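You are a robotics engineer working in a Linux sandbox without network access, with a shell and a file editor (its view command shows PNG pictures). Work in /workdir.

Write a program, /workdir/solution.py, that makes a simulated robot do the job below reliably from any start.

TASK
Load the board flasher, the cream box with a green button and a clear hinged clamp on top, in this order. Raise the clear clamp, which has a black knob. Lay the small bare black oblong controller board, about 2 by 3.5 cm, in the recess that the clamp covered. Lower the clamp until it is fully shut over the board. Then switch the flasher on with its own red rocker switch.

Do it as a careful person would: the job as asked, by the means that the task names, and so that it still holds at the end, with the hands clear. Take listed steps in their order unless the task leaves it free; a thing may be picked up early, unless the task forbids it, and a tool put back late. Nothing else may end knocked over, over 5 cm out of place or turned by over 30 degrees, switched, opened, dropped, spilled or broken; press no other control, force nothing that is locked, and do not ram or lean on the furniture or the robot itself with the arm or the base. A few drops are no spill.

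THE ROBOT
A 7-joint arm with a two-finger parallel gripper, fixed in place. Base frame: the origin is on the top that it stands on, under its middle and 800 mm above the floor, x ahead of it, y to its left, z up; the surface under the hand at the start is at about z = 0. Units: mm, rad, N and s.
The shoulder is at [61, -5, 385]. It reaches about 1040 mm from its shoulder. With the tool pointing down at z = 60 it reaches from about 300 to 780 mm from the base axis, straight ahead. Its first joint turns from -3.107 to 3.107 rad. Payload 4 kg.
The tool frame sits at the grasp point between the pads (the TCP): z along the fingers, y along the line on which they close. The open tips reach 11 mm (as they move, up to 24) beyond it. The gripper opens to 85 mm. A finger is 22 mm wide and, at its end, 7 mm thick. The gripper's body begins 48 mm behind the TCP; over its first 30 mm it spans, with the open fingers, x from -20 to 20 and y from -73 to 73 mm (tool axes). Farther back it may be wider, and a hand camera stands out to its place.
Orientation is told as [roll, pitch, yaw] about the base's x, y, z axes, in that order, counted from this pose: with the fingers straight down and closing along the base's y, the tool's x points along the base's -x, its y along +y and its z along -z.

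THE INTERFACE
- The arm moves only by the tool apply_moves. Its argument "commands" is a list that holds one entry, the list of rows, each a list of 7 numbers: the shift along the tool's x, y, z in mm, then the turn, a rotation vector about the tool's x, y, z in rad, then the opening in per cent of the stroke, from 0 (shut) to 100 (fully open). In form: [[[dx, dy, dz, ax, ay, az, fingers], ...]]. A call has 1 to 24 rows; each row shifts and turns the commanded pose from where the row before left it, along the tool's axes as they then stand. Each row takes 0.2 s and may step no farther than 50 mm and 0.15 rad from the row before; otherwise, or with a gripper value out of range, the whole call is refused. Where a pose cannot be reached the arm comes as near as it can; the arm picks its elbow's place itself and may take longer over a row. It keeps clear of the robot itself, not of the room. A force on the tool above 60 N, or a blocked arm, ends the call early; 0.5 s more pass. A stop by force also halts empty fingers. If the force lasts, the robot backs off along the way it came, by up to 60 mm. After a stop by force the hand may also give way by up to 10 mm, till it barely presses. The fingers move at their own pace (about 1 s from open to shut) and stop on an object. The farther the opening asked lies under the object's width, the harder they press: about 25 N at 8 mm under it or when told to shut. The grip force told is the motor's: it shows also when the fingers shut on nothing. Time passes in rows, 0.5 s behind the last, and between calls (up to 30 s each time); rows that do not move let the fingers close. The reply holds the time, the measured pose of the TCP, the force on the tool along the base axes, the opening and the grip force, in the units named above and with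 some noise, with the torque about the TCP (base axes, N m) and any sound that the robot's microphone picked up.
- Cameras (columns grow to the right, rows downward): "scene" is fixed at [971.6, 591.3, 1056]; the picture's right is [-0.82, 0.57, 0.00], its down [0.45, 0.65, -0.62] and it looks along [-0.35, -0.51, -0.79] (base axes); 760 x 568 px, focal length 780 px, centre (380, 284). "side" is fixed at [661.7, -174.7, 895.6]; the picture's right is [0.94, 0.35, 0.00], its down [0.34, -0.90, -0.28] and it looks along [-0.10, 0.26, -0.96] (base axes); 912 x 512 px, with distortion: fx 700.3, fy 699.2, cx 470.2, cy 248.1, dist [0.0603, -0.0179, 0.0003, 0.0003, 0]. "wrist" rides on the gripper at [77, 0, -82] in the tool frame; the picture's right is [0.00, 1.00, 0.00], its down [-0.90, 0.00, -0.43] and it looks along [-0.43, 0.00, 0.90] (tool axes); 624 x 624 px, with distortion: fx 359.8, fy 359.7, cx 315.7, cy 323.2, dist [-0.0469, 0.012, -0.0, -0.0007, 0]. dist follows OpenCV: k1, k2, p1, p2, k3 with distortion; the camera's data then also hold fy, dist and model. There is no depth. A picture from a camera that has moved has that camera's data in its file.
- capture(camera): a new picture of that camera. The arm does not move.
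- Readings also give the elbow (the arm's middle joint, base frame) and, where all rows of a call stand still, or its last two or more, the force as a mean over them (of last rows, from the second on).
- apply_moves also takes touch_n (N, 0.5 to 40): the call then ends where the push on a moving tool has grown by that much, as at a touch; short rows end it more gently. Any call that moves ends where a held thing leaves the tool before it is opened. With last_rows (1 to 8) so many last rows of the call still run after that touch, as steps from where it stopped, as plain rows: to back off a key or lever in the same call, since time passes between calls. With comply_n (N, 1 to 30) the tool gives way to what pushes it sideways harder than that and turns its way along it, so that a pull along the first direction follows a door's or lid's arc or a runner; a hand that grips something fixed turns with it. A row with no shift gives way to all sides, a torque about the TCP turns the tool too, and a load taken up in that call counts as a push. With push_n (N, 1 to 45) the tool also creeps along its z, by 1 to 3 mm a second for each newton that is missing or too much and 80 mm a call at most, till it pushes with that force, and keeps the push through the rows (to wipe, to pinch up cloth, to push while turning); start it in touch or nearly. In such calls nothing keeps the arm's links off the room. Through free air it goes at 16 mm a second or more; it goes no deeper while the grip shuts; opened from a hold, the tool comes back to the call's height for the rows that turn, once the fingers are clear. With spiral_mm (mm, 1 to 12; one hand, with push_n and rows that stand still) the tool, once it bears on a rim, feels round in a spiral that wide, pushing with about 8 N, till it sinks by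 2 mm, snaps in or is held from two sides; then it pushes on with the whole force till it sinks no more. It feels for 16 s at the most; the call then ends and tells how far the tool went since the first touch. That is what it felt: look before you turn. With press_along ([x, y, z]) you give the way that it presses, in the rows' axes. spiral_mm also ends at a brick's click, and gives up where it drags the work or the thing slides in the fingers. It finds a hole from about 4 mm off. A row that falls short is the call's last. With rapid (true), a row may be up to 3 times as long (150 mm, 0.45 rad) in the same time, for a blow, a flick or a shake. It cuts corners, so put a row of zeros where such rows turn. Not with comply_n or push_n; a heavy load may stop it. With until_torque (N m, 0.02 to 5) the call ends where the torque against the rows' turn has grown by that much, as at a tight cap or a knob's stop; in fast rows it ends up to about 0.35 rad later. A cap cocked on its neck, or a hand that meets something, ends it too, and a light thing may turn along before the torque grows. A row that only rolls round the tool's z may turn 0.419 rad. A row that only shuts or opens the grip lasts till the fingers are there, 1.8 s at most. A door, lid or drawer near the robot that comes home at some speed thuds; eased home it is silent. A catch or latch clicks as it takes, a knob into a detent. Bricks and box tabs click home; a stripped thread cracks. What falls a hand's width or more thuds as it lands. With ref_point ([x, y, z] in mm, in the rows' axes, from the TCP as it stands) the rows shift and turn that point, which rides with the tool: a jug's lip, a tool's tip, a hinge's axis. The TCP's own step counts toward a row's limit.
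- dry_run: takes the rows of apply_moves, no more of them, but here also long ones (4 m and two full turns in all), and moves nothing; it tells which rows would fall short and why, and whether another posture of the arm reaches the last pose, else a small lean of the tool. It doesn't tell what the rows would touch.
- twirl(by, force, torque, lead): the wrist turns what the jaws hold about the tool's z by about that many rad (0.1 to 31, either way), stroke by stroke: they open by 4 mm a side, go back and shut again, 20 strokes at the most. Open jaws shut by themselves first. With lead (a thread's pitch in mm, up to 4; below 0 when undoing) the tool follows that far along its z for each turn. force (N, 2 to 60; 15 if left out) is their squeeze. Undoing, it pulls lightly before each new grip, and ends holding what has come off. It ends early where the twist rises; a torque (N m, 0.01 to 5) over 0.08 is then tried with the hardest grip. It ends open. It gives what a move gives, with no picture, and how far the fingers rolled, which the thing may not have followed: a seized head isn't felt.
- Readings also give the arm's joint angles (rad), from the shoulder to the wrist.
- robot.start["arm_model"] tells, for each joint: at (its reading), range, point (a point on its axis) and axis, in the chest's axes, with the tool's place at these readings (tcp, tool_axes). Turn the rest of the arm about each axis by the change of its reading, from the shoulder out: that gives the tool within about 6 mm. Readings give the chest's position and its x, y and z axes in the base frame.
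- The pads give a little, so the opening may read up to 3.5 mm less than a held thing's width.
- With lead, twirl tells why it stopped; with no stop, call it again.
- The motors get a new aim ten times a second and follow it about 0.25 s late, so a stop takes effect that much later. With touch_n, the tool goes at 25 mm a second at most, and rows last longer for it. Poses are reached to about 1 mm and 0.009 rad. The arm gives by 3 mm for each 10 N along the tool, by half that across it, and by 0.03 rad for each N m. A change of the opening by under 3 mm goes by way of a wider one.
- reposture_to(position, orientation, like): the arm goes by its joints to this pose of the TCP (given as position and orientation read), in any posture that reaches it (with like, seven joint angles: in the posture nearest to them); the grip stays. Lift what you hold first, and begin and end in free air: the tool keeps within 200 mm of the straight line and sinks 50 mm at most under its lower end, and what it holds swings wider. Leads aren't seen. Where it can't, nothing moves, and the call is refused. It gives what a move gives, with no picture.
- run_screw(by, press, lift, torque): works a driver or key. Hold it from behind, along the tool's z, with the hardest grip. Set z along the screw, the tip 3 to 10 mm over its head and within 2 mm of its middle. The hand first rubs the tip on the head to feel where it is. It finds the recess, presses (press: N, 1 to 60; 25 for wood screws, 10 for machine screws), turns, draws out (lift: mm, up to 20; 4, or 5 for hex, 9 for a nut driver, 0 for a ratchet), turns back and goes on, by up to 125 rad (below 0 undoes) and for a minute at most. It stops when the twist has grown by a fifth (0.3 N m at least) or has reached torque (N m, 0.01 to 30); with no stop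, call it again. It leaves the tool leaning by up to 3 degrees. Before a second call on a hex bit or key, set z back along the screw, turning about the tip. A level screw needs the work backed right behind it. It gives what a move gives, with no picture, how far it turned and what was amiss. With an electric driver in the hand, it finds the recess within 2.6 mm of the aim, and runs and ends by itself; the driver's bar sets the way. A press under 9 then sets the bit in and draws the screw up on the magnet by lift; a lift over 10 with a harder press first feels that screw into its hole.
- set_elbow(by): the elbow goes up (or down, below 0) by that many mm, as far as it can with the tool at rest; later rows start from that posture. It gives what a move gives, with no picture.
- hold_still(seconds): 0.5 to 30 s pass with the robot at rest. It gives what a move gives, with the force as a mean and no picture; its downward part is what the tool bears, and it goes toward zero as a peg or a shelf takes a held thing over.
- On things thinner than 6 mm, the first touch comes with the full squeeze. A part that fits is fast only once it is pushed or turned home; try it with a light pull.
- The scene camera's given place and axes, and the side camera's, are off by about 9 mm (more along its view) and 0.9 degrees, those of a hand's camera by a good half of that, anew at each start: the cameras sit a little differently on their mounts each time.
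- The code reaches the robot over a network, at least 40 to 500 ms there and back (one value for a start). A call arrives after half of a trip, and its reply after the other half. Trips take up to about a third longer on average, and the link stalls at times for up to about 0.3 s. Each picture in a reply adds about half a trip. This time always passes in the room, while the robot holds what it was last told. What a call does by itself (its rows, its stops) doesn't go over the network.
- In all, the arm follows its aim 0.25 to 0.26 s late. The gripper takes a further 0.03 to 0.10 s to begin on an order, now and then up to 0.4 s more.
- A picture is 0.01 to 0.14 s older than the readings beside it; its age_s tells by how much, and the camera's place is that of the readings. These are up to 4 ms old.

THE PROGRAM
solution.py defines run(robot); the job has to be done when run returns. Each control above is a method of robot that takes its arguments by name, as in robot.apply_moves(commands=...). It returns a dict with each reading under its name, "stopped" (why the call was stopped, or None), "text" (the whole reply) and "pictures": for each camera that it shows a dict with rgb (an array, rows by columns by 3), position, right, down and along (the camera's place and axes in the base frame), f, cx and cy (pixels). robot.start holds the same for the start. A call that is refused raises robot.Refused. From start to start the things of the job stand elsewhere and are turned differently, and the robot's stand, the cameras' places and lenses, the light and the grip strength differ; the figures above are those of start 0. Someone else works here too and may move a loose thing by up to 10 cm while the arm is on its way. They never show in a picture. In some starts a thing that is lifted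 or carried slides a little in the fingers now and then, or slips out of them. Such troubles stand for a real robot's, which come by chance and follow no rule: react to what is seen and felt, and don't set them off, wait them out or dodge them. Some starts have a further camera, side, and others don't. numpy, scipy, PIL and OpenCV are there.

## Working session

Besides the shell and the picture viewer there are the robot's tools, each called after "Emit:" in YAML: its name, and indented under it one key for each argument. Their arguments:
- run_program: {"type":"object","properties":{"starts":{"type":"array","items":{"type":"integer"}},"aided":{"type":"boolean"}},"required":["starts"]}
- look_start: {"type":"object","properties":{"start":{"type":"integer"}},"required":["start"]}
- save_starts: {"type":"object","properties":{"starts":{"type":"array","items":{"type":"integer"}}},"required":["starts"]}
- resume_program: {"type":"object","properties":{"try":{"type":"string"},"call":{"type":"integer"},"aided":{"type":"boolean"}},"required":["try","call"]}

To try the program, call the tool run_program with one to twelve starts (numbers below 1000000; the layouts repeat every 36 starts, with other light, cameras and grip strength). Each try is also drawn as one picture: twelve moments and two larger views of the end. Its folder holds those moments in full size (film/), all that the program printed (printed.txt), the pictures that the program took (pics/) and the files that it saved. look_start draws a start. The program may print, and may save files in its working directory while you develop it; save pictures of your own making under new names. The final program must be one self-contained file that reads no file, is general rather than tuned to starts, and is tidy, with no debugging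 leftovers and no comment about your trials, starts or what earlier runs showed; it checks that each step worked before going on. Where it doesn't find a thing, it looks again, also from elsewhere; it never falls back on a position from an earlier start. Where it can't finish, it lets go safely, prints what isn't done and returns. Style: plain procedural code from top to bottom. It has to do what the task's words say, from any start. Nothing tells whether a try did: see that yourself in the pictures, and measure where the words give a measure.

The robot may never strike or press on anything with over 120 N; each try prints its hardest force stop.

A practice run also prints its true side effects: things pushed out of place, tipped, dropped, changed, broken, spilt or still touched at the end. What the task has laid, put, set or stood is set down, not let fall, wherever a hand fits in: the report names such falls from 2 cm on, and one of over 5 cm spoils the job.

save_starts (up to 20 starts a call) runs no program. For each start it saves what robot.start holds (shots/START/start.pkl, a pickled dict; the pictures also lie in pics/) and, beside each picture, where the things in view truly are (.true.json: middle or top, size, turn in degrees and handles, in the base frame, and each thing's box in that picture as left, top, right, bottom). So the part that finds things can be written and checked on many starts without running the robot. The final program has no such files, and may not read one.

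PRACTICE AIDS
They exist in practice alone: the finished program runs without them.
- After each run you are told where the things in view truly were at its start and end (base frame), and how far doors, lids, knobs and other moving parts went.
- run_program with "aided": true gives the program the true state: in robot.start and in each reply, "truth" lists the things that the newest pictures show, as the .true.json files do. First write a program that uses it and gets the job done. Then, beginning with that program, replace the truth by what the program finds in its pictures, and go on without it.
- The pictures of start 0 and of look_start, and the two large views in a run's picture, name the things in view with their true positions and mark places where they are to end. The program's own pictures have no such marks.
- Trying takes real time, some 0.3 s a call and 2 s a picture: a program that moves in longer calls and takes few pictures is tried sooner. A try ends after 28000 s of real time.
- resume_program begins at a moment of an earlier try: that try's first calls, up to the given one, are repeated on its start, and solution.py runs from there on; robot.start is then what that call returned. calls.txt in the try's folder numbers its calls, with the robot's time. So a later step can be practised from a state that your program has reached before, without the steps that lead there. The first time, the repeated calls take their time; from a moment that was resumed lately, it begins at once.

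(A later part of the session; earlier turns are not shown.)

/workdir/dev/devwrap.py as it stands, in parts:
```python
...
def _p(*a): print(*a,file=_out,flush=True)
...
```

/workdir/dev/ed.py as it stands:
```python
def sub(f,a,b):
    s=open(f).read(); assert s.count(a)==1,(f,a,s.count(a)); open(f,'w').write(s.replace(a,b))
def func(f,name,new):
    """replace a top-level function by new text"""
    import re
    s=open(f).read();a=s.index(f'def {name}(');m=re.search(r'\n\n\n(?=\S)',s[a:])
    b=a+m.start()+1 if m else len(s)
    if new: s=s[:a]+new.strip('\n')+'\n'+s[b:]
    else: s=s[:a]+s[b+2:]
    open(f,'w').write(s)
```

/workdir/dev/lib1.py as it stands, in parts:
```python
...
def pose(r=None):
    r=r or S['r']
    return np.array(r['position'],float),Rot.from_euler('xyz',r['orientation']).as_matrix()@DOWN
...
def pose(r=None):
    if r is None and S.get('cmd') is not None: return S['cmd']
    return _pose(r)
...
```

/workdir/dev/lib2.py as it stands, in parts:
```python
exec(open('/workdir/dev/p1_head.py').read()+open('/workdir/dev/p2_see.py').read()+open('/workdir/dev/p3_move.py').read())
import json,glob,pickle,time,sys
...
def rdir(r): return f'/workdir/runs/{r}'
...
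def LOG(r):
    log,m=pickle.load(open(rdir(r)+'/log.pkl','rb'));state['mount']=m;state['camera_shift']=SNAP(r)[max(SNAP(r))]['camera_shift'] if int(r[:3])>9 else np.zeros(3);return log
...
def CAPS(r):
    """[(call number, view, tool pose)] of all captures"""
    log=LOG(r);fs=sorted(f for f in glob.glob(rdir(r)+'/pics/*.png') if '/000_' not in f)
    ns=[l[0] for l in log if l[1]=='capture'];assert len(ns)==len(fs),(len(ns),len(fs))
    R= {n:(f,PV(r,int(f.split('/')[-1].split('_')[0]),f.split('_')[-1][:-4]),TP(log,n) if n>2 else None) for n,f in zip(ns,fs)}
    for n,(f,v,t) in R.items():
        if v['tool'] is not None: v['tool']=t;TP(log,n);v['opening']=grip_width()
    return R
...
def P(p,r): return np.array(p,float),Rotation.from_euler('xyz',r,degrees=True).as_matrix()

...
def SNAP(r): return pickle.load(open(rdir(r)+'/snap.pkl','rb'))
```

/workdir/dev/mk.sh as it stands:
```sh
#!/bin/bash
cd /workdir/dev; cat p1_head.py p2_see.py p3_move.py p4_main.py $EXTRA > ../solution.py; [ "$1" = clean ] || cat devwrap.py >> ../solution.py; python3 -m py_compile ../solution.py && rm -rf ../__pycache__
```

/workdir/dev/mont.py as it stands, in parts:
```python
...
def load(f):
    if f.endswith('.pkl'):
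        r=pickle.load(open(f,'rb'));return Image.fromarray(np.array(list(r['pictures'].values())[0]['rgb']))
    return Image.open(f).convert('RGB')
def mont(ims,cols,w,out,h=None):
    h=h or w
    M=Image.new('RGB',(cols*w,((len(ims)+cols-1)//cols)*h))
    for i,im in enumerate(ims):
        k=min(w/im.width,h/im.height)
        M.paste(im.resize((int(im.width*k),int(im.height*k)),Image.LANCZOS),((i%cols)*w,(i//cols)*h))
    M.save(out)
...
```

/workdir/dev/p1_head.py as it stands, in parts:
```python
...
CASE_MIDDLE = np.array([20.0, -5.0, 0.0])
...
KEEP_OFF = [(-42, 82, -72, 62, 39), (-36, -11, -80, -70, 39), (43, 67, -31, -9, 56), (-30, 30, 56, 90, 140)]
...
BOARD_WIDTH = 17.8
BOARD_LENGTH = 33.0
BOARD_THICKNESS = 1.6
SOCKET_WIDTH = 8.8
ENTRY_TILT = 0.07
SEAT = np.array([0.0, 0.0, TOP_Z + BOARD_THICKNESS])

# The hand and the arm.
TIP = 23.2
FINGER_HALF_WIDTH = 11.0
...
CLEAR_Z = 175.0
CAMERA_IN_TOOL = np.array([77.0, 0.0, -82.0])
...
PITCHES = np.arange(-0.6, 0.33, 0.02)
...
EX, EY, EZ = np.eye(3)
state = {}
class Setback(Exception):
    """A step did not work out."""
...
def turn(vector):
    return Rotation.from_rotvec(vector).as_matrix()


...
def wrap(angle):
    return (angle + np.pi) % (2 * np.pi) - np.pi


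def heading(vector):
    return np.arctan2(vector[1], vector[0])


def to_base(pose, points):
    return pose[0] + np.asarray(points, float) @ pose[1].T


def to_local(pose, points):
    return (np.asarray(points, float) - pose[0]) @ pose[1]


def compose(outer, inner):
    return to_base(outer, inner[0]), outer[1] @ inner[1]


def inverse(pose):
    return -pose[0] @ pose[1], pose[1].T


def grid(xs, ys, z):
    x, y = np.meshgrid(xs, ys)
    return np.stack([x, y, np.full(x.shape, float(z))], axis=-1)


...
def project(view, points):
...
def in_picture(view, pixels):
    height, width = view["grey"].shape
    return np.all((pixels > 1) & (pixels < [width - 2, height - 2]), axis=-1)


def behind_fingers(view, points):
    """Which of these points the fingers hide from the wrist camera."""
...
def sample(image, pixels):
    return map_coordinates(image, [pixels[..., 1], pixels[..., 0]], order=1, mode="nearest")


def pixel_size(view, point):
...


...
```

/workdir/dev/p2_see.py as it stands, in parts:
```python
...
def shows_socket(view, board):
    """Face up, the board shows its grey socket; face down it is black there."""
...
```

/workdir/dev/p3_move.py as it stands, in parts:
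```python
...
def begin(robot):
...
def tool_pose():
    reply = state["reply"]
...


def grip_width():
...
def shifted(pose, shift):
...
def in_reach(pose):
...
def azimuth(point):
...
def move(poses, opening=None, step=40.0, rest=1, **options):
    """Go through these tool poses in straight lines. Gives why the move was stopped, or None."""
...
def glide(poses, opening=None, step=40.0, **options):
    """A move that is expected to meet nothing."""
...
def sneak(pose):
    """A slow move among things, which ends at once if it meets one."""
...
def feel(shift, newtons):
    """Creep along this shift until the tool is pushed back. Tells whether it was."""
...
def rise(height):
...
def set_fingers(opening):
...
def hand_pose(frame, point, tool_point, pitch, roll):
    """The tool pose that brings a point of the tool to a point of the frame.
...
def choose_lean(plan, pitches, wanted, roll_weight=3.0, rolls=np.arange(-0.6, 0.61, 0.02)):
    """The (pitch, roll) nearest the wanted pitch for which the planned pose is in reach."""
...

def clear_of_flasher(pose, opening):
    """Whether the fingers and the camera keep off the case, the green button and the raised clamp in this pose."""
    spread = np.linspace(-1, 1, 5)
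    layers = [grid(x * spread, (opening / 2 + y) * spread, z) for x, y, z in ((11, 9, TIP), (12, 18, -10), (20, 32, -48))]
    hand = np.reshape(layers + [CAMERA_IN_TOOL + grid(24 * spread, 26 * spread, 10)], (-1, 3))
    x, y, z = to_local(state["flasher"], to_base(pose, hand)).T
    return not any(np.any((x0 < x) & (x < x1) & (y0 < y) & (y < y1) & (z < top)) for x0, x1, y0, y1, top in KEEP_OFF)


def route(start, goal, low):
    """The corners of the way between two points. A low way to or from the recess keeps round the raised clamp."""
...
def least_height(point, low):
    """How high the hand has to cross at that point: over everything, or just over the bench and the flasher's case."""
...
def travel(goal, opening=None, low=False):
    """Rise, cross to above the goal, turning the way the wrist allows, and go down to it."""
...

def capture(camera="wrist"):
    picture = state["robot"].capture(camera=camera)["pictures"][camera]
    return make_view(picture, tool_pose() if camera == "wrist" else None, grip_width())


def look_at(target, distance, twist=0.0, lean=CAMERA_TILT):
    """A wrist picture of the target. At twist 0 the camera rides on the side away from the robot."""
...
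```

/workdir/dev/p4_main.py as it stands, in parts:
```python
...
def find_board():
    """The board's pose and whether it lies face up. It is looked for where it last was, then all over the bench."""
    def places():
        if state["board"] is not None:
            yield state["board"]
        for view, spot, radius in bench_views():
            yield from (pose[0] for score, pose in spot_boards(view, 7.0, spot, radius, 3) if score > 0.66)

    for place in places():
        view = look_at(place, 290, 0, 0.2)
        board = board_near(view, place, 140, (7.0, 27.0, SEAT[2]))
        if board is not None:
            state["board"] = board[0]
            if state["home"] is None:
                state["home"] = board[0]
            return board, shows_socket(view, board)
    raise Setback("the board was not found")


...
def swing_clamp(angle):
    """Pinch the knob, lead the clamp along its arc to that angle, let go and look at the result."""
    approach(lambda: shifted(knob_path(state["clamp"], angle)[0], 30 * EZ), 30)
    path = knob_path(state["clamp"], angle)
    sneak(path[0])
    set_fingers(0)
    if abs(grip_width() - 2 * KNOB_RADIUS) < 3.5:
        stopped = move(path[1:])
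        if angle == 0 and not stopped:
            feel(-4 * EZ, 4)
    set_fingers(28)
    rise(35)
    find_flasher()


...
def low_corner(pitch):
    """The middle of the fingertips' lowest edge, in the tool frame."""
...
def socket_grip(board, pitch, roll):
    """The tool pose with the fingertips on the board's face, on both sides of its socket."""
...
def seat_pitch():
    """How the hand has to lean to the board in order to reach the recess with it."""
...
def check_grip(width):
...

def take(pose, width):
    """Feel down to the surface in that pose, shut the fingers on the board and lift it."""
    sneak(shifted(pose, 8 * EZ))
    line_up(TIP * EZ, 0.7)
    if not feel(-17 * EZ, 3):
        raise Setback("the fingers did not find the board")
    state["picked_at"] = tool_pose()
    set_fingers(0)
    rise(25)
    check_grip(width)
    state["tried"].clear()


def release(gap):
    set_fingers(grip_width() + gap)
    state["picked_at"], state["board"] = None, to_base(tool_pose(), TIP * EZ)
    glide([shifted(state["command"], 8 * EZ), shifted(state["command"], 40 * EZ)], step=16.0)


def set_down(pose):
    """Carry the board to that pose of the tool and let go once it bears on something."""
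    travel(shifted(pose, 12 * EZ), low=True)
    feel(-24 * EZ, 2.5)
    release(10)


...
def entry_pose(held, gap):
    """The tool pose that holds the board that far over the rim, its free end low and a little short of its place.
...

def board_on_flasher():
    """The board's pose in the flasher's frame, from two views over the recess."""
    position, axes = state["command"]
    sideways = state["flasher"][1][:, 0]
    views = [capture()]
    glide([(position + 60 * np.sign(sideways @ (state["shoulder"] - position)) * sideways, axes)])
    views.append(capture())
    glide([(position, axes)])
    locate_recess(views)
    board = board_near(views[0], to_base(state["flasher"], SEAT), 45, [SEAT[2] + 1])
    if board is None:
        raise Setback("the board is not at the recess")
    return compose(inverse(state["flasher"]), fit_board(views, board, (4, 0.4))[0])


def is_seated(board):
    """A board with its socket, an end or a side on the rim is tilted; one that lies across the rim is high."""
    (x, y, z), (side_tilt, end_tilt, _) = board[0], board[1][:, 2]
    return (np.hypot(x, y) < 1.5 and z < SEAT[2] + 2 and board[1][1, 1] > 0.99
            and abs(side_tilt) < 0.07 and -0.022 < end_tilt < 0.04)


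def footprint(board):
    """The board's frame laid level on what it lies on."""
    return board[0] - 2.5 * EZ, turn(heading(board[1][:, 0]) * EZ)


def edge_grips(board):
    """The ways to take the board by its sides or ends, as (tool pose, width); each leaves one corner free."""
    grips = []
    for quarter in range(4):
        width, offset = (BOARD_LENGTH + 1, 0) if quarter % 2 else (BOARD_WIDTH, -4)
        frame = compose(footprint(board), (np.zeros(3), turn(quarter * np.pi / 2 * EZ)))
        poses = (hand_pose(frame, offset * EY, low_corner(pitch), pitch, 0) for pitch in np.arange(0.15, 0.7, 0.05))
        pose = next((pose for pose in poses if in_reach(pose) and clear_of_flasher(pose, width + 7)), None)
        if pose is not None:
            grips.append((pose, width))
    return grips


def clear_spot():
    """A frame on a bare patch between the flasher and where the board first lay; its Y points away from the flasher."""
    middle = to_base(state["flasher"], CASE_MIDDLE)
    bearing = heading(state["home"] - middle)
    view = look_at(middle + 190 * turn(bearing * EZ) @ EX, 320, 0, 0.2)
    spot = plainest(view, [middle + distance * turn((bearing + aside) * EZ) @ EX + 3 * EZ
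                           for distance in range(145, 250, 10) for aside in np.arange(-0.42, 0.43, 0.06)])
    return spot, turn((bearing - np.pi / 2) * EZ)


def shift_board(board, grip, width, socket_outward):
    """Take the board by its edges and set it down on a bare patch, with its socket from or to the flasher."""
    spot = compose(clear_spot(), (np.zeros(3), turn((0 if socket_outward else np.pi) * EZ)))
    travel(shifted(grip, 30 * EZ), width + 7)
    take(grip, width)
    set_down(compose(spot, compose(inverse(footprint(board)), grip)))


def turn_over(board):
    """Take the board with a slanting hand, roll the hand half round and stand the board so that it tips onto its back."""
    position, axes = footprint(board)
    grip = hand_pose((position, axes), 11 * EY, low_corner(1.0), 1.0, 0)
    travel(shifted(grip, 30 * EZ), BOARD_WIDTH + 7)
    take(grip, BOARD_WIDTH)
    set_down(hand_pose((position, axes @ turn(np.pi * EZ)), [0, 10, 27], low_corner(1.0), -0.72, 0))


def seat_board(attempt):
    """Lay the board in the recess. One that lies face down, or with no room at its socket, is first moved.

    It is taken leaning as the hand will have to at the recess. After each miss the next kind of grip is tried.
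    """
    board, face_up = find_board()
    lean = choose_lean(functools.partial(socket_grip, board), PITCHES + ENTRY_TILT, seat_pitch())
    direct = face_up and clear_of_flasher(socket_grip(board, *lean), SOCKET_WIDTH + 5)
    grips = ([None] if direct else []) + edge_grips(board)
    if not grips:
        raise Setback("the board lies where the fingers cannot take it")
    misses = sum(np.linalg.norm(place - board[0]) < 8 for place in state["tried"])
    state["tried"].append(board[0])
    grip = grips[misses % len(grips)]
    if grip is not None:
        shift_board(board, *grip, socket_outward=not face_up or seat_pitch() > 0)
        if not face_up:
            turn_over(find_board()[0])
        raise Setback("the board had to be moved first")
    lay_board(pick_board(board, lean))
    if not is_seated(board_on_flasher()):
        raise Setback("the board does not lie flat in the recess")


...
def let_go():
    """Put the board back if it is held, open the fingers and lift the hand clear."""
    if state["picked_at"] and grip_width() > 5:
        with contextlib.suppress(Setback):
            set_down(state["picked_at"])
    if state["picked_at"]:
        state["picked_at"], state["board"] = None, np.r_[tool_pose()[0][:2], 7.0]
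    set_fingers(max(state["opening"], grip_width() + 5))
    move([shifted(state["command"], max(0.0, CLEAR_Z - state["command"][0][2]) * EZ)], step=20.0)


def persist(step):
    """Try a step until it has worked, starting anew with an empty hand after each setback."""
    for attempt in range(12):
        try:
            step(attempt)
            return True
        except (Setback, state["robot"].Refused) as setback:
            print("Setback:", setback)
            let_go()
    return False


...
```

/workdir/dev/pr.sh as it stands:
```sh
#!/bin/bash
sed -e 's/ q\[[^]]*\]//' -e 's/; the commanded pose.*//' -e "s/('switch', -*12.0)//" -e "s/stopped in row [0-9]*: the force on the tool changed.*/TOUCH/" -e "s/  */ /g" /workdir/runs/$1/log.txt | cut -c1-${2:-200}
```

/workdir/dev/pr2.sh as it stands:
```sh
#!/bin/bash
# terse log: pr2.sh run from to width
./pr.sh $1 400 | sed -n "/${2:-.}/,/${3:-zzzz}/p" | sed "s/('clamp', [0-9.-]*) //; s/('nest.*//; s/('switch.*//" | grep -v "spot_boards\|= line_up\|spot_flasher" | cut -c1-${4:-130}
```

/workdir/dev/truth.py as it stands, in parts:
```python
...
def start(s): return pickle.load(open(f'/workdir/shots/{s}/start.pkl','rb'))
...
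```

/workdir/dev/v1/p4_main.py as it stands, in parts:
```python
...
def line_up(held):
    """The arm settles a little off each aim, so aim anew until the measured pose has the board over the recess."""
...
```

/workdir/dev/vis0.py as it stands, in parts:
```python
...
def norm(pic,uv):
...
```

```bash
cd /workdir/runs && ls 014_start3 | head -20; grep -il "side effect\|let fall" */*.txt */*.json 2>/dev/null | head; cd ../dev; cat > t20.py <<'E'
from lib2 import *
exec(open('p4_main.py').read())
class R: pass
out=[]
for s in range(36):
    r=R();r.start=pickle.load(open(f'../shots/{s}/start.pkl','rb'));begin(r)
    T={}
    for f in glob.glob(f'../shots/{s}/pics/*.true.json'): T.update({t['name']:t for t in json.load(open(f))['things']})
    if 'flasher nest' not in T: print(s,'none');continue
    n=T['flasher nest'];c=T['flasher clamp']
    y=np.array(c['pivot'][:2])-n['top'][:2];fl=(np.r_[n['top'][:2],0.],turn((heading(y)-np.pi/2)*EZ));state['flasher']=fl
    b=compose(fl,(SEAT,np.eye(3)));p=seat_pitch();l=choose_lean(functools.partial(socket_grip,b),PITCHES+ENTRY_TILT,p)
    out.append((round(p,2),round(l[0],2),round(l[1],2),s,bool(clear_of_flasher(socket_grip(b,*l),14))))
for o in sorted(out): print(*o,end=' | ')
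E
python3 t20.py
```

```text
calls.txt
film
film.png
log.pkl
log.txt
pics
printed.txt
snap.pkl
solution.py
-0.43 -0.51 0.06 30 True | -0.37 -0.53 -0.1 1 True | -0.27 -0.37 -0.02 8 True | -0.21 -0.29 0.0 5 True | -0.19 -0.29 0.0 6 True | -0.17 -0.31 -0.04 19 True | -0.15 -0.23 0.0 27 True | -0.15 -0.21 0.0 0 True | -0.09 -0.17 0.0 15 True | -0.07 -0.13 0.0 2 True | -0.07 -0.11 0.0 9 True | -0.07 -0.11 0.0 26 True | -0.07 -0.07 0.0 4 True | -0.07 -0.07 0.0 11 True | -0.07 -0.07 0.0 12 True | -0.07 -0.07 0.0 13 True | -0.07 -0.07 0.0 14 True | -0.07 -0.07 0.0 21 True | -0.07 -0.07 0.0 22 True | -0.07 -0.07 0.0 24 True | -0.07 -0.07 0.0 32 True | -0.07 -0.07 0.0 33 True | -0.07 -0.07 0.0 34 True | -0.05 -0.05 0.0 16 True | -0.03 -0.03 0.0 18 True | -0.01 -0.01 0.0 28 True | 0.07 0.07 0.0 3 True | 0.09 0.09 0.0 23 True | 0.11 0.11 0.0 7 True | 0.11 0.19 -0.08 35 True | 0.13 0.13 0.0 17 True | 0.21 0.23 -0.02 10 True | 0.23 0.23 0.0 20 True | 0.25 0.25 0.0 31 True | 0.27 0.27 0.0 29 True | 0.39 0.39 -0.14 25 True | 
```

```bash
cd /workdir/dev && cat > e22.py <<'E'
from ed import *
f='p1_head.py'
sub(f,"SOCKET_WIDTH = 8.8\n","SOCKET_WIDTH = 8.8\nSOCKET_LENGTH = 7.4\n")
sub(f,"\n# The hand and the arm.","""
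# Grips for moving a badly placed board: the hand's quarter turns, x and y of its lowest edge, the width gripped.
SOCKET_GRIPS = [(0, 0, 16, SOCKET_WIDTH), (2, 0, 8.5, SOCKET_WIDTH),
                (1, -4, 13.7, SOCKET_LENGTH), (3, 4, 13.7, SOCKET_LENGTH)]
EDGE_GRIPS = [(0, 0, 14, BOARD_WIDTH), (2, 0, 0, BOARD_WIDTH), (0, 0, -4, BOARD_WIDTH),
              (1, -2, 0.5, BOARD_LENGTH + 1), (3, 2, 0.5, BOARD_LENGTH + 1)]

# The hand and the arm.""")
f='p3_move.py'
func(f,'clear_of_flasher','''
def clear_of_flasher(pose, opening):
    """Whether the hand and its camera keep off the case, the green button and the raised clamp in this pose."""
    spread = np.linspace(-1, 1, 5)
    sections = [(11, opening / 2 + 9, TIP), (12, opening / 2 + 18, -10), (20, opening / 2 + 32, -48), (38, 42, -100)]
    hand = [grid(x * spread, y * spread, z) for x, y, z in sections]
    hand.append(CAMERA_IN_TOOL + grid(24 * spread, 26 * spread, 10))
    x, y, z = to_local(state["flasher"], to_base(pose, np.reshape(hand, (-1, 3)))).T
    return not any(np.any((x0 < x) & (x < x1) & (y0 < y) & (y < y1) & (z < top)) for x0, x1, y0, y1, top in KEEP_OFF)
''')
sub(f,"def capture(",'''def straighten_arm():
    """If the wrist has folded back or flipped over, bring the arm to its plain posture, high over the bench."""
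    joints = state["reply"]["joint angles"]
    if abs(joints[4]) > 1.3 or joints[5] < 0.2:
        rise(max(0.0, 280 - state["command"][0][2]))
        bearing = float(azimuth(state["command"][0]))
        place = state["shoulder"] * [1, 1, 0] + turn(bearing * EZ) @ [500, 0, 300]
        state["reply"] = state["robot"].reposture_to(position=place.tolist(), orientation=[0, 0, wrap(bearing + np.pi)],
                                                     like=[bearing, 0.5, 0, 1.6, 0, 1.0, 0])
        state["command"] = tool_pose()


def capture(''')
f='p4_main.py'
sub(f,"    set_fingers(0)\n    rise(25)\n","    set_fingers(0 if width <= SOCKET_WIDTH else width - 4)\n    rise(25)\n")
sub(f,'''and lift it."""\n    sneak''','''and lift it.

    Its thin edges are squeezed less than its socket, as they would spring out of a hard grip.
    """\n    sneak''')
sub(f,"feel(-24 * EZ, 2.5)","feel(-24 * EZ, 3)")
sub(f,'''if state["picked_at"] and grip_width() > 5:''','''if state["picked_at"] and grip_width() > state["opening"] + 1.5:''')
sub(f,'''max(0.0, CLEAR_Z - state["command"][0][2]) * EZ)], step=20.0)
''','''max(0.0, CLEAR_Z - state["command"][0][2]) * EZ)], step=20.0)
    with contextlib.suppress(Setback, state["robot"].Refused):
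        straighten_arm()
''')
func(f,'footprint','')
sub(f,'''            return board, shows_socket(view, board)''','''            return (board[0], turn(heading(board[1][:, 0]) * EZ)), shows_socket(view, board)''')
sub(f,"The board's pose and whether it lies face up. It is looked for where it last was, then all over the bench.","The board's level pose and whether it is face up. It is looked for where it last was, then all over the bench.")
func(f,'edge_grips','''
def other_grips(board, face_up):
    """The ways in which the board can be taken in order to move it, as (tool pose, width)."""
    grips = []
    for quarters, x, y, width in (SOCKET_GRIPS if face_up else []) + EDGE_GRIPS:
        frame = compose(board, ([x, y, 0], turn(quarters * np.pi / 2 * EZ)))
        poses = [hand_pose(frame, np.zeros(3), low_corner(pitch), pitch, 0) for pitch in np.arange(0.08, 0.5, 0.04)]
        grips += [(pose, width) for pose in poses if in_reach(pose) and clear_of_flasher(pose, width + 7)][:1]
    return grips
''')
func(f,'shift_board','''
def shift_board(board, grip, width, yaw):
    """Move the board to a bare patch and turn it; at a yaw of 0 its socket points away from the flasher."""
    spot = compose(clear_spot(), (np.zeros(3), turn(yaw * EZ)))
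    travel(shifted(grip, 30 * EZ), width + 7)
    take(grip, width)
    set_down(compose(spot, compose(inverse(board), grip)))
''')
sub(f,"    position, axes = footprint(board)\n    grip = hand_pose((position, axes), 11 * EY","    grip = hand_pose(board, 11 * EY")
sub(f,"hand_pose((position, axes @ turn(np.pi * EZ)), [0, 10, 27]","hand_pose((board[0], board[1] @ turn(np.pi * EZ)), [0, 10, 26]")
sub(f,"range(145, 250, 10)","range(155, 250, 10)")
sub(f,"+ edge_grips(board)","+ other_grips(board, face_up)")
sub(f,'''        shift_board(board, *grip, socket_outward=not face_up or seat_pitch() > 0)
        if not face_up:
''','''        if face_up:
            shift_board(board, *grip, np.pi if lean[0] < 0 else np.pi / 2)
        else:
            shift_board(board, *grip, 0)
''')
sub(f,"for attempt in range(12):","for attempt in range(15):")
E
python3 e22.py
cat > x6.py <<'E'


def run(robot):
    begin(robot)
    persist(raise_clamp)
    def step(k, want_up):
        board, up = find_board()
        if up != want_up:
            shift_board(board, *other_grips(board, up)[0], 0)
            turn_over(find_board()[0]); let_go()
            board, up = find_board()
        grips = other_grips(board, up)
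        _p("GRIP", k, len(grips), up, grips[k % len(grips)][1])
        shift_board(board, *grips[k % len(grips)], np.pi / 2)
    for want_up, n in ((True, 9), (False, 5)):
        for k in range(n):
            try: step(k, want_up)
            except Setback as e: let_go()
E
EXTRA=x6.py ./mk.sh
```

```text
(no output)
```

Emit:
run_program:
  starts: [12]
  aided: true

```text
start 12: the program ran to its end; ended at 776 s after 288 calls; force stops 0; side effects: none; picture: runs/015_start12/film.png
truly, at the start (base frame, mm): flasher clamp middle [744.0, 4.0, 57.0], turned to -0.0 degrees (shut 0.0, open 105.0); controller board middle [502.0, -35.0, 7.0], turned -45.0 degrees; flasher nest top [745.0, 3.0, 46.0], turned 48.0 degrees; flasher switch middle [783.0, -64.0, 25.0], turned to -12.0 degrees (shut -12.0, open 12.0); cable middle [556.0, -25.0, 6.0], turned to 0.0 degrees (shut -55.0, open 55.0); test key a middle [562.0, -242.0, 44.0], slid to -0.0 (shut 0.0, open 4.0); white ribbon cable middle [538.0, -7.0, 6.0], turned -45.0 degrees; cross screwdriver middle [537.0, -184.0, 15.0], turned 43.0 degrees; cable middle [521.0, 10.0, 6.0], turned to -0.0 degrees (shut -55.0, open 55.0); wrapped base plate middle [416.0, -76.0, 9.0], turned -45.0 degrees; cable middle [503.0, 28.0, 6.0], turned to -0.0 degrees (shut -55.0, open 55.0); test key s middle [581.0, -261.0, 44.0], slid to -0.0 (shut 0.0, open 4.0); cable middle [448.0, 17.0, 5.0], turned to 0.0 degrees (shut -55.0, open 55.0); cable middle [601.0, 18.0, 6.0], turned to 0.0 degrees (shut -55.0, open 55.0); cable middle [470.0, 36.0, 5.0], turned to 0.0 degrees (shut -55.0, open 55.0); white ribbon cable middle [583.0, 36.0, 6.0], turned -45.0 degrees
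truly, at the end (base frame, mm): flasher clamp middle [704.0, 40.0, 96.0], turned to 105.0 degrees (shut 0.0, open 105.0); controller board middle [623.0, -59.0, 1.0], turned 11.0 degrees; flasher nest top [744.0, 4.0, 46.0], turned 47.0 degrees; flasher switch middle [781.0, -63.0, 25.0], turned to -12.0 degrees (shut -12.0, open 12.0); cable middle [601.0, 18.0, 6.0], turned to 0.0 degrees (shut -55.0, open 55.0); cable middle [555.0, -25.0, 6.0], turned to 0.0 degrees (shut -55.0, open 55.0); white ribbon cable middle [582.0, 36.0, 6.0], turned -45.0 degrees; white ribbon cable middle [538.0, -7.0, 6.0], turned -45.0 degrees; cable middle [641.0, 57.0, 6.0], turned to 0.0 degrees (shut -55.0, open 55.0); cable middle [565.0, 53.0, 6.0], turned to -0.0 degrees (shut -55.0, open 55.0); keycap puller middle [686.0, -185.0, 8.0], turned -37.0 degrees; cable middle [521.0, 10.0, 6.0], turned to -0.0 degrees (shut -55.0, open 55.0); white ribbon cable middle [623.0, 75.0, 6.0], turned -45.0 degrees; board flasher middle [761.0, 16.0, 31.0], turned 47.0 degrees; cable middle [606.0, 93.0, 6.0], turned to -0.0 degrees (shut -55.0, open 55.0); cable middle [546.0, 70.0, 6.0], turned to -0.0 degrees (shut -55.0, open 55.0)
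truly, parts that move: flasher clamp turns from 0 (shut) to 105 (open) degrees: -0 at the start, -0 to 105 on the way, 105 at the end; flasher switch turns from -12 (shut) to 12 (open) degrees: -12 at the start, -12 to -12 on the way, -12 at the end; cable turns from -55 (shut) to 55 (open) degrees: 0 at the start, 0 to 0 on the way, 0 at the end; test key a slides from 0 (shut) to 4 (open) mm: -0 at the start, -0 to -0 on the way, -0 at the end; cable turns from -55 (shut) to 55 (open) degrees: -0 at the start, -0 to -0 on the way, -0 at the end; cable turns from -55 (shut) to 55 (open) degrees: -0 at the start, -0 to -0 on the way, -0 at the end; test key s slides from 0 (shut) to 4 (open) mm: -0 at the start, -0 to -0 on the way, -0 at the end; cable turns from -55 (shut) to 55 (open) degrees: 0 at the start, 0 to 0 on the way, 0 at the end
```

```bash
cd /workdir/dev && cat > gr.py <<'E'
import sys,re,subprocess
L=subprocess.run(['./pr2.sh',sys.argv[1],'.','zzzz','170'],capture_output=True,text=True).stdout.split('\n')
last=None
for i,l in enumerate(L):
    if l.startswith(('GRIP','!!','>> turn','>> pick','>> lay','>> lower','>> switch')) or 'is_seated' in l or 'plainest' in l or 'board_on_fl' in l: print(l[:110])
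    elif 'TOUCH' in l and i+2<len(L): print('   ',re.sub(r'F\[.*?\]','',l),'->',*[re.search(r' w[\d.]+',x)[0] if re.search(r' w[\d.]+',x) else '' for x in L[i+1:i+3]])
    elif 'capture' in l and "'board'" in l:
        k=l.split('capture')[1]
        if k!=last: print(l[:80])
        last=k
    elif 'shows_socket' in l and 'False' in l: print(l)
E
python3 gr.py 015_start12; grep -o "#[0-9]* t[0-9.]* .*q\[[^]]*\]" ../runs/015_start12/log.txt | grep "30[0-9].[0-9]\] " | head
```

```text
 #1 capture ('board', -45.0, 0, [502.0, -35.0, 7.0], [5.0, 9.0]) 
GRIP 0 9 True 8.8
 = plainest [624.59 -57.88 4.21]
     #41 t102.7 [506.9, -29.5, 31.0] [0.0, 0.08, 0.782]  w16.2 TOUCH ->  w8.9  w8.9
     #46 t118.4 [627.0, -63.4, 26.9] [0.005, 0.084, -1.375]  w8.9 TOUCH ->  w18.6  w18.6
 #50 capture ('board', -169.0, 0, [626.0, -56.0, 2.0], [0.0, 5.0]) 
GRIP 1 9 True 8.8
 = plainest [ 569.65 -102.68 4.21]
     #57 t151.1 [628.7, -72.3, 25.9] [-0.002, 0.084, 1.765]  w16.2 TOUCH ->  w8.4  w8.4
     #61 t159.0 [571.4, -119.4, 26.7] [0.002, 0.079, 1.764]  w8.4 TOUCH ->  w18.9  w18.9
 #65 capture ('board', -169.0, 0, [568.0, -103.0, 2.0], [0.0, 5.0]) 
GRIP 2 9 True 7.4
 = plainest [624.59 -57.88 4.21]
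     #75 t196.4 [564.3, -117.2, 26.6] [0.002, 0.08, 0.183]  w14.4 TOUCH ->  w7.5  w7.5
!! shift_board stopped in row 8: the held thing left the tool
 #84 capture ('board', -171.0, 0, [626.0, -61.0, 2.0], [0.0, 5.0]) 
GRIP 3 9 True 7.4
 = plainest [ 569.65 -102.68 4.21]
     #93 t241.0 [631.5, -72.6, 26.7] [0.002, 0.082, -2.998]  w15.0 TOUCH ->  w7.1  w7.1
     #97 t248.8 [578.9, -114.7, 26.6] [0.002, 0.08, -2.948]  w7.1 TOUCH ->  w17.5  w17.5
 #101 capture ('board', -169.0, 0, [571.0, -102.0, 2.0], [0.0, 5.0]) 
GRIP 4 9 True 17.8
 = plainest [624.59 -57.88 4.21]
     #111 t283.2 [570.2, -105.5, 24.8] [0.0, 0.079, -1.386]  w24.8 TOUCH ->  w14.1  w14.1
!! shift_board the board is not in the fingers
 #117 capture ('board', -170.0, 0, [570.0, -102.0, 2.0], [0.0, 5.0]) 
GRIP 5 9 True 17.8
 = plainest [624.59 -57.88 4.21]
     #124 t323.9 [569.7, -111.0, 24.6] [-0.002, 0.08, 1.744]  w24.4 TOUCH ->  w13.4  w13.4
!! shift_board the board is not in the fingers
 #130 capture ('board', -170.0, 0, [568.0, -102.0, 2.0], [0.0, 5.0]) 
GRIP 6 9 True 17.8
 = plainest [624.59 -57.88 4.21]
     #137 t361.0 [565.7, -87.2, 28.1] [0.002, 0.082, -1.407]  w24.9 TOUCH ->  w13.5  w13.8
!! shift_board the board is not in the fingers
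GRIP 7 9 True 34.0
 = plainest [624.59 -57.88 4.21]
     #153 t403.6 [559.9, -104.6, 26.4] [0.005, 0.081, 0.162]  w41.1 TOUCH ->  w29.5  w29.5
!! shift_board the board is not in the fingers
 #160 capture ('board', -170.0, 0, [567.0, -101.0, 2.0], [0.0, 5.0]) 
GRIP 8 9 True 34.0
 = plainest [624.59 -57.88 4.21]
     #165 t440.0 [573.5, -98.6, 23.0] [0.002, 0.082, -2.98]  w41.5 TOUCH ->  w29.4  w29.4
!! shift_board the board is not in the fingers
 #172 capture ('board', -170.0, 0, [567.0, -98.0, 2.0], [0.0, 5.0]) 
 = plainest [624.59 -57.88 4.21]
     #183 t482.8 [568.1, -103.1, 26.4] [-0.003, 0.077, -1.399]  w15.8 TOUCH ->  w8.9  w8.9
     #187 t493.2 [617.1, -59.0, 26.9] [-0.004, 0.084, -2.944]  w8.9 TOUCH ->  w18.6  w18.6
 #191 capture ('board', 102.0, 0, [623.0, -58.0, 2.0], [0.0, 5.0]) 
>> turn_over
     #195 t519.6 [597.8, -62.3, 22.1] [0.005, 1.0, -2.936]  w24.7 TOUCH ->  w17.7  w17.7
     #200 t533.0 [609.0, -61.7, 38.2] [0.005, -0.719, 0.199]  w17.7 TOUCH ->  w27.7  w27.7
 #209 capture ('board', -78.0, 173, [621.0, -59.0, 1.0], [-3.0, 6.0]) 
 = shows_socket False
GRIP 0 5 False 17.8
 = plainest [538.73 -87.28 4.21]
     #216 t580.2 [616.9, -59.7, 24.9] [0.0, 0.082, -2.943]  w24.7 TOUCH ->  w17.6  w17.6
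     #220 t590.1 [540.3, -91.6, 29.9] [-0.005, 0.082, -1.375]  w17.6 TOUCH ->  w28.0  w28.0
 #224 capture ('board', 11.0, 180, [540.0, -87.0, 4.0], [2.0, 6.0]) 
 = shows_socket False
GRIP 1 5 False 17.8
 = plainest [624.59 -57.88 4.21]
     #231 t626.1 [542.0, -94.6, 29.7] [-0.002, 0.084, 1.77]  w25.0 TOUCH ->  w17.7  w17.7
     #236 t634.9 [626.5, -67.4, 29.3] [0.004, 0.077, 1.759]  w17.7 TOUCH ->  w27.7  w27.7
 #240 capture ('board', 11.0, 173, [626.0, -59.0, 1.0], [-3.0, 6.0]) 
 = shows_socket False
GRIP 2 5 False 17.8
 = plainest [ 569.65 -102.68 4.21]
     #249 t673.7 [623.4, -45.8, 24.6] [-0.002, 0.08, -1.389]  w24.7 TOUCH ->  w18.0  w18.0
     #254 t683.2 [568.1, -90.0, 25.2] [0.003, 0.079, -1.379]  w18.0 TOUCH ->  w28.1  w28.1
 #258 capture ('board', 10.0, 173, [571.0, -104.0, 1.0], [-3.0, 6.0]) 
 = shows_socket False
GRIP 3 5 False 34.0
 = plainest [624.59 -57.88 4.21]
     #267 t723.3 [562.3, -105.5, 26.0] [0.002, 0.084, 0.176]  w40.5 TOUCH ->  w30.0  w30.0
!! shift_board the board is not in the fingers
 #274 capture ('board', 10.0, 173, [571.0, -102.0, 1.0], [-3.0, 6.0]) 
 = shows_socket False
GRIP 4 5 False 34.0
 = plainest [624.59 -57.88 4.21]
     #281 t763.1 [578.0, -100.0, 23.2] [0.002, 0.082, -2.96]  w40.9 TOUCH ->  w33.7  w33.7
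     #286 t772.7 [631.0, -57.7, 24.3] [0.0, 0.08, -2.95]  w33.7 TOUCH ->  w43.3  w43.3
#206 t551.3 [559.3, -56.3, 300.1] [0.004, 0.002, 3.041] F[0.3, 0.1, -0.3] w32.8 q[-0.06  0.55  0.08  1.47 -0.04  1.13  0.05]
```

```bash
cd /workdir/dev && grep -n "def pick_board" -A32 v1/p4_main.py | cut -c1-150; ./pr2.sh 015_start12 '#109 ' '#113 ' 150;./pr2.sh 015_start12 '#122 ' '#126 ' 150; ./pr2.sh 015_start12 '#163 ' '#167 ' 150; ./pr2.sh 015_start12 '#247 ' '#251 ' 150;  ./pr2.sh 015_start12 '#74 ' '#81 ' 150
```

```text
186:def pick_board(attempt):
187-    """Take the board by its long edges and lift it. Gives its pose in the tool frame."""
188-    pitch = grip_pitch()
189-    spot = np.array([0, (grip_spot(pitch), -9.0, 11.0)[attempt % 3], -BOARD_THICKNESS])
190-
191-    def grasp():
192-        axes = hand_axes(turn(heading(board[1][:, 0]) * EZ), pitch, 0)
193-        return placed(to_base(board, spot), axes, low_corner(pitch))
194-
195-    board = find_board()
196-    travel(shifted(grasp(), 35 * EZ), CLEAR_Z, 26)
197-    believed, board = board, board_near(capture(), board[0], 50)
198-    if board is None or np.linalg.norm(board[0] - believed[0]) > 12:
199-        raise Setback("the board is no longer where it was")
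200-    sneak(shifted(grasp(), 6 * EZ))
201-    if not feel(-12 * EZ, 4):
202-        raise Setback("the fingers found nothing under the board")
203-    state["picked_at"] = tool_pose()
204-    set_fingers(0)
205-    lying = compose(inverse(tool_pose()), board)
206-    lowest = to_local(lying, low_corner(pitch))[2] + BOARD_THICKNESS - 0.3
207-    gripped = (lying[0] + lowest * lying[1][:, 2]) * [1, 0, 1], lying[1]
208-    rise(25)
209-    return board_in_hand(capture(), gripped)
210-
211-
212-def release_pose(held, gap):
213-    """The tool pose that holds the board square over the recess, fingers and board that far above the rim."""
214-    flasher = state["flasher"]
215-    level_pitch = np.arctan2(held[1][0, 2], -held[1][2, 2])
216-    pitch, roll = choose_lean([0, 0, RIM_Z + 2], held[0], np.arange(-0.7, 0.33, 0.01), level_pitch)
217-    axes = hand_axes(np.eye(3), pitch, roll)
218-    axes = turn((np.pi / 2 - heading(axes @ held[1][:, 1])) * EZ) @ axes
 #109 t279.9 [572.0, -105.8, 33.7] [0.0, 0.079, -1.377] F[-0.23, 0.08, -0.11] w24.8 
 #110 t281.1 [571.2, -105.1, 31.2] [0.0, 0.079, -1.386] F[-0.07, 0.41, -0.44] w24.8 
 #111 t283.2 [570.2, -105.5, 24.8] [0.0, 0.079, -1.386] F[-0.3, -0.5, 0.5] w24.8 TOUCH
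 #112 t289.2 [570.7, -105.6, 26.1] [0.002, 0.077, -1.386] F[-0.21, -0.07, 2.85] w14.1 
 #113 t290.5 [570.3, -103.9, 49.7] [0.002, 0.079, -1.386] F[-0.5, 0.3, 0.0] w14.1 
 #122 t320.1 [571.3, -110.3, 33.3] [-0.003, 0.08, 1.752] F[0.11, 0.36, -0.15] w24.4 
 #123 t321.4 [570.6, -111.5, 33.1] [-0.004, 0.08, 1.744] F[-0.02, 0.1, -0.12] w24.4 
 #124 t323.9 [569.7, -111.0, 24.6] [-0.002, 0.08, 1.744] F[-0.1, 0.3, 1.0] w24.4 TOUCH
 #125 t325.4 [569.8, -111.1, 26.3] [-0.004, 0.08, 1.744] F[-0.51, -0.14, 2.73] w13.4 
 #126 t326.7 [568.8, -111.4, 52.4] [-0.002, 0.08, 1.744] F[0.4, 0.6, -0.5] w13.4 
 #163 t435.4 [573.7, -99.7, 52.6] [0.002, 0.082, -2.98] F[0.25, 0.01, -1.01] w41.5 
 #164 t437.4 [573.2, -99.3, 32.2] [0.002, 0.082, -2.98] F[-0.07, 0.17, 0.07] w41.5 
 #165 t440.0 [573.5, -98.6, 23.0] [0.002, 0.082, -2.98] F[-0.4, -0.5, 1.2] w41.5 TOUCH
 #166 t442.2 [574.6, -99.3, 25.5] [-0.002, 0.087, -2.981] F[-0.45, -0.02, 3.76] w29.4 
 #167 t443.5 [574.5, -100.8, 47.6] [0.0, 0.085, -2.981] F[0.1, 0.3, 0.3] w29.4 
 #247 t670.0 [622.1, -45.6, 35.7] [-0.002, 0.08, -1.38] F[0.09, -0.1, 0.1] w24.8 
 #248 t671.2 [622.9, -46.0, 35.4] [-0.002, 0.08, -1.389] F[0.25, -0.38, -0.28] w24.9 
 #249 t673.7 [623.4, -45.8, 24.6] [-0.002, 0.08, -1.389] F[-0.4, 0.8, 1.1] w24.7 TOUCH
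 #250 t675.2 [622.5, -45.3, 25.1] [0.0, 0.08, -1.387] F[0.03, -0.05, 0.29] w18.0 
 #251 t676.5 [622.2, -44.9, 48.9] [0.0, 0.08, -1.389] F[-0.6, 0.6, 0.9] w18.0 
 #74 t194.7 [564.9, -117.3, 31.6] [0.0, 0.08, 0.183] F[0.4, 0.03, 0.06] w14.4 
 #75 t196.4 [564.3, -117.2, 26.6] [0.002, 0.08, 0.183] F[0.0, 0.1, 0.0] w14.4 TOUCH
 #76 t198.1 [564.4, -117.2, 26.7] [0.002, 0.08, 0.183] F[0.05, 0.09, 0.65] w7.5 
 #77 t199.4 [565.7, -117.3, 51.9] [0.0, 0.08, 0.183] F[0.0, 0.2, -0.6] w7.5 
 #78 t201.6 [620.1, -72.4, 35.8] [0.002, 0.077, 0.19] F[0.53, -0.07, -1.41] w0.0 stopped in row 8: the held thing left the tool
!! shift_board stopped in row 8: the held thing left the tool
>> let_go
 #79 t203.1 [620.6, -72.4, 36.3] [0.0, 0.077, 0.19] F[0.13, -0.02, -0.02] w6.1 
 #80 t205.4 [621.8, -73.3, 174.5] [0.0, 0.077, 0.19] F[0.5, -0.4, 0.2] w6.1 
>> find_board
 #81 t211.8 [632.3, -74.7, 190.2] [-0.035, 0.173, 2.794] F[-0.4, 0.5, -0.1] w85.3 
```

```bash
cd /workdir/dev && cat > e23.py <<'E'
from ed import *
func('p2_see.py','plainest','''
def plainest(view, spots, board):
    """The spot with the fewest strong edges round it in this wrist view; those of the board do not count."""
    shade = np.log(view["rgb"].astype(float) + 20)
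    edges = sum(gaussian_filter(shade, (2, 2, 0), order=order) ** 2 for order in ((1, 0, 0), (0, 1, 0))).sum(axis=2)
    square = grid(np.arange(-36, 37, 2), np.arange(-36, 37, 2), 0).reshape(-1, 3)
    disc = square[np.linalg.norm(square, axis=1) < 37]

    def roughness(spot):
        points = spot + disc
        points = points[np.any(np.abs(to_local(board, points)[:, :2]) > [15, 23], axis=1)]
        pixels = project(view, points)
        unseen = behind_fingers(view, points) | ~in_picture(view, pixels)
        return np.mean(np.where(unseen, 0.1, sample(edges, pixels)) ** 2)

    return min(spots, key=roughness)
''')
f='p4_main.py'
func(f,'clear_spot','''
def clear_spot(board):
    """A frame on a bare patch between the flasher and where the board first lay; its Y points away from the flasher."""
    middle = to_base(state["flasher"], CASE_MIDDLE)
    bearing = heading(state["home"] - middle)
    spots = [middle + turn((bearing + aside) * EZ) @ [distance, 0, 3]
             for distance in range(155, 250, 10) for aside in np.arange(-0.42, 0.43, 0.06)]
    spot = plainest(look_at(np.mean(spots, axis=0), 320, 0, 0.2), spots, board)
    return spot, turn((bearing - np.pi / 2) * EZ)
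''')
sub(f,"compose(clear_spot(),","compose(clear_spot(board),")
func(f,'take','''
def take(pose, width):
    """Feel down to the surface in that pose, shut the fingers on the board and lift it.

    For its thin edges the fingertips stay pressed down and squeeze less, or they would ride over them.
    """
    sneak(shifted(pose, 8 * EZ))
    line_up(TIP * EZ, 0.7)
    if not feel(-17 * EZ, 3):
        raise Setback("the fingers did not find the board")
    state["picked_at"] = tool_pose()
    if width > SOCKET_WIDTH:
        glide([shifted(state["command"], -2 * EZ)])
    set_fingers(width - 4 if width > SOCKET_WIDTH else 0)
    rise(25)
    check_grip(width)
    state["tried"].clear()
''')
sub(f,"np.arange(0.08, 0.5, 0.04)","np.arange(0.15, 0.5, 0.04)")
E
python3 e23.py; cat > t21.py <<'E'
from lib2 import *
import re
exec(open('p4_main.py').read())
ims=[]
for r in ('014_start3','014_start16','015_start12'):
    C=CAPS(r);S=SNAP(r);txt=open(rdir(r)+'/log.txt').read();log=LOG(r)
    for n in [int(x) for x in re.findall(r'#(\d+) capture.*\n = plainest',txt)][:4]:
        v=C[n][1];state['flasher']=S[n]['flasher'];state['home']=S[n]['home']
        tr=[x for x in [l for l in log if l[0]==n][0][3]['truth'] if x['name']=='controller board'][0]
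        b=P(tr['centre'],[0,0,tr['yaw']]);look_at=lambda *a:v
        t=time.time();s=clear_spot(b)[0];t=time.time()-t
        a=v['rgb'].copy();c=project(v,s);cv2.circle(a,tuple(c.astype(int).tolist()),int(36/pixel_size(v,s)),(255,255,0),2)
        ims.append(Image.fromarray(a[100:520,100:520]))
print(t);mont(ims,6,260,'z.png')
E
python3 t21.py
```

```text
0.4982326030731201
```

View /workdir/dev/z.png

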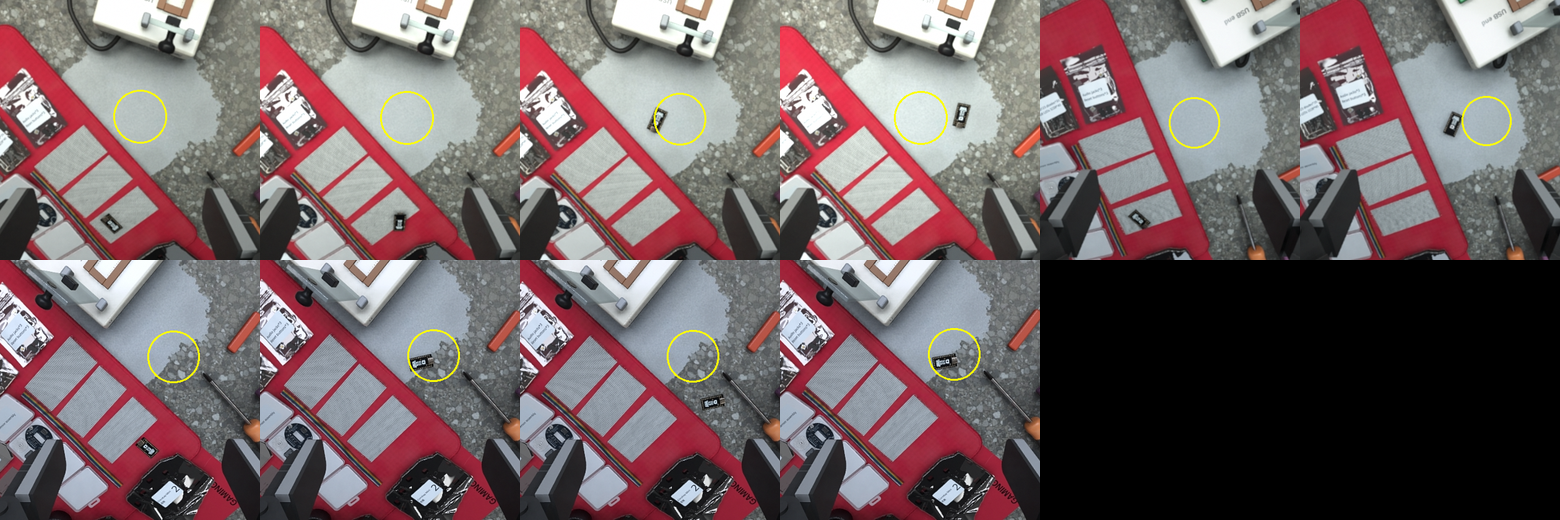

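```bash
cd /workdir/dev && cat > x7.py <<'E'


class _Dropped(Exception): pass
_rng = np.random.default_rng(5)
def lay_board(gripped):
    goal = entry_pose(gripped, 25)[0]
    corners = route(np.r_[state["home"][:2], 55], goal[0], True)
    i = _rng.integers(len(corners) - 1); u = _rng.uniform(0.25 if i == 0 else 0, 1)
    p = corners[i] + u * (corners[i + 1] - corners[i]); p[2] = max(p[2], least_height(p, True))
    travel((p, turn(_rng.uniform(-1, 1) * EZ) @ goal[1]), low=True)
    d = (goal[0] - p) * [1, 1, 0]; d *= min(1, 14 / np.linalg.norm(d))
    move([shifted(state["command"], d)], 13, step=14.0)
    _p("GRIP dropped at", to_local(state["flasher"], p))
    raise _Dropped
def run(robot):
    global _rng
    begin(robot); _rng = np.random.default_rng(int(robot.start["position"][0] * 10))
    persist(raise_clamp)
    for k in range(7):
        try:
            if not persist(seat_board): _p("GRIP gave up"); return
        except _Dropped:
            state["picked_at"], state["board"] = None, np.r_[tool_pose()[0][:2], 7.0]; let_go()
E
EXTRA=x7.py ./mk.sh
```

```text
(no output)
```

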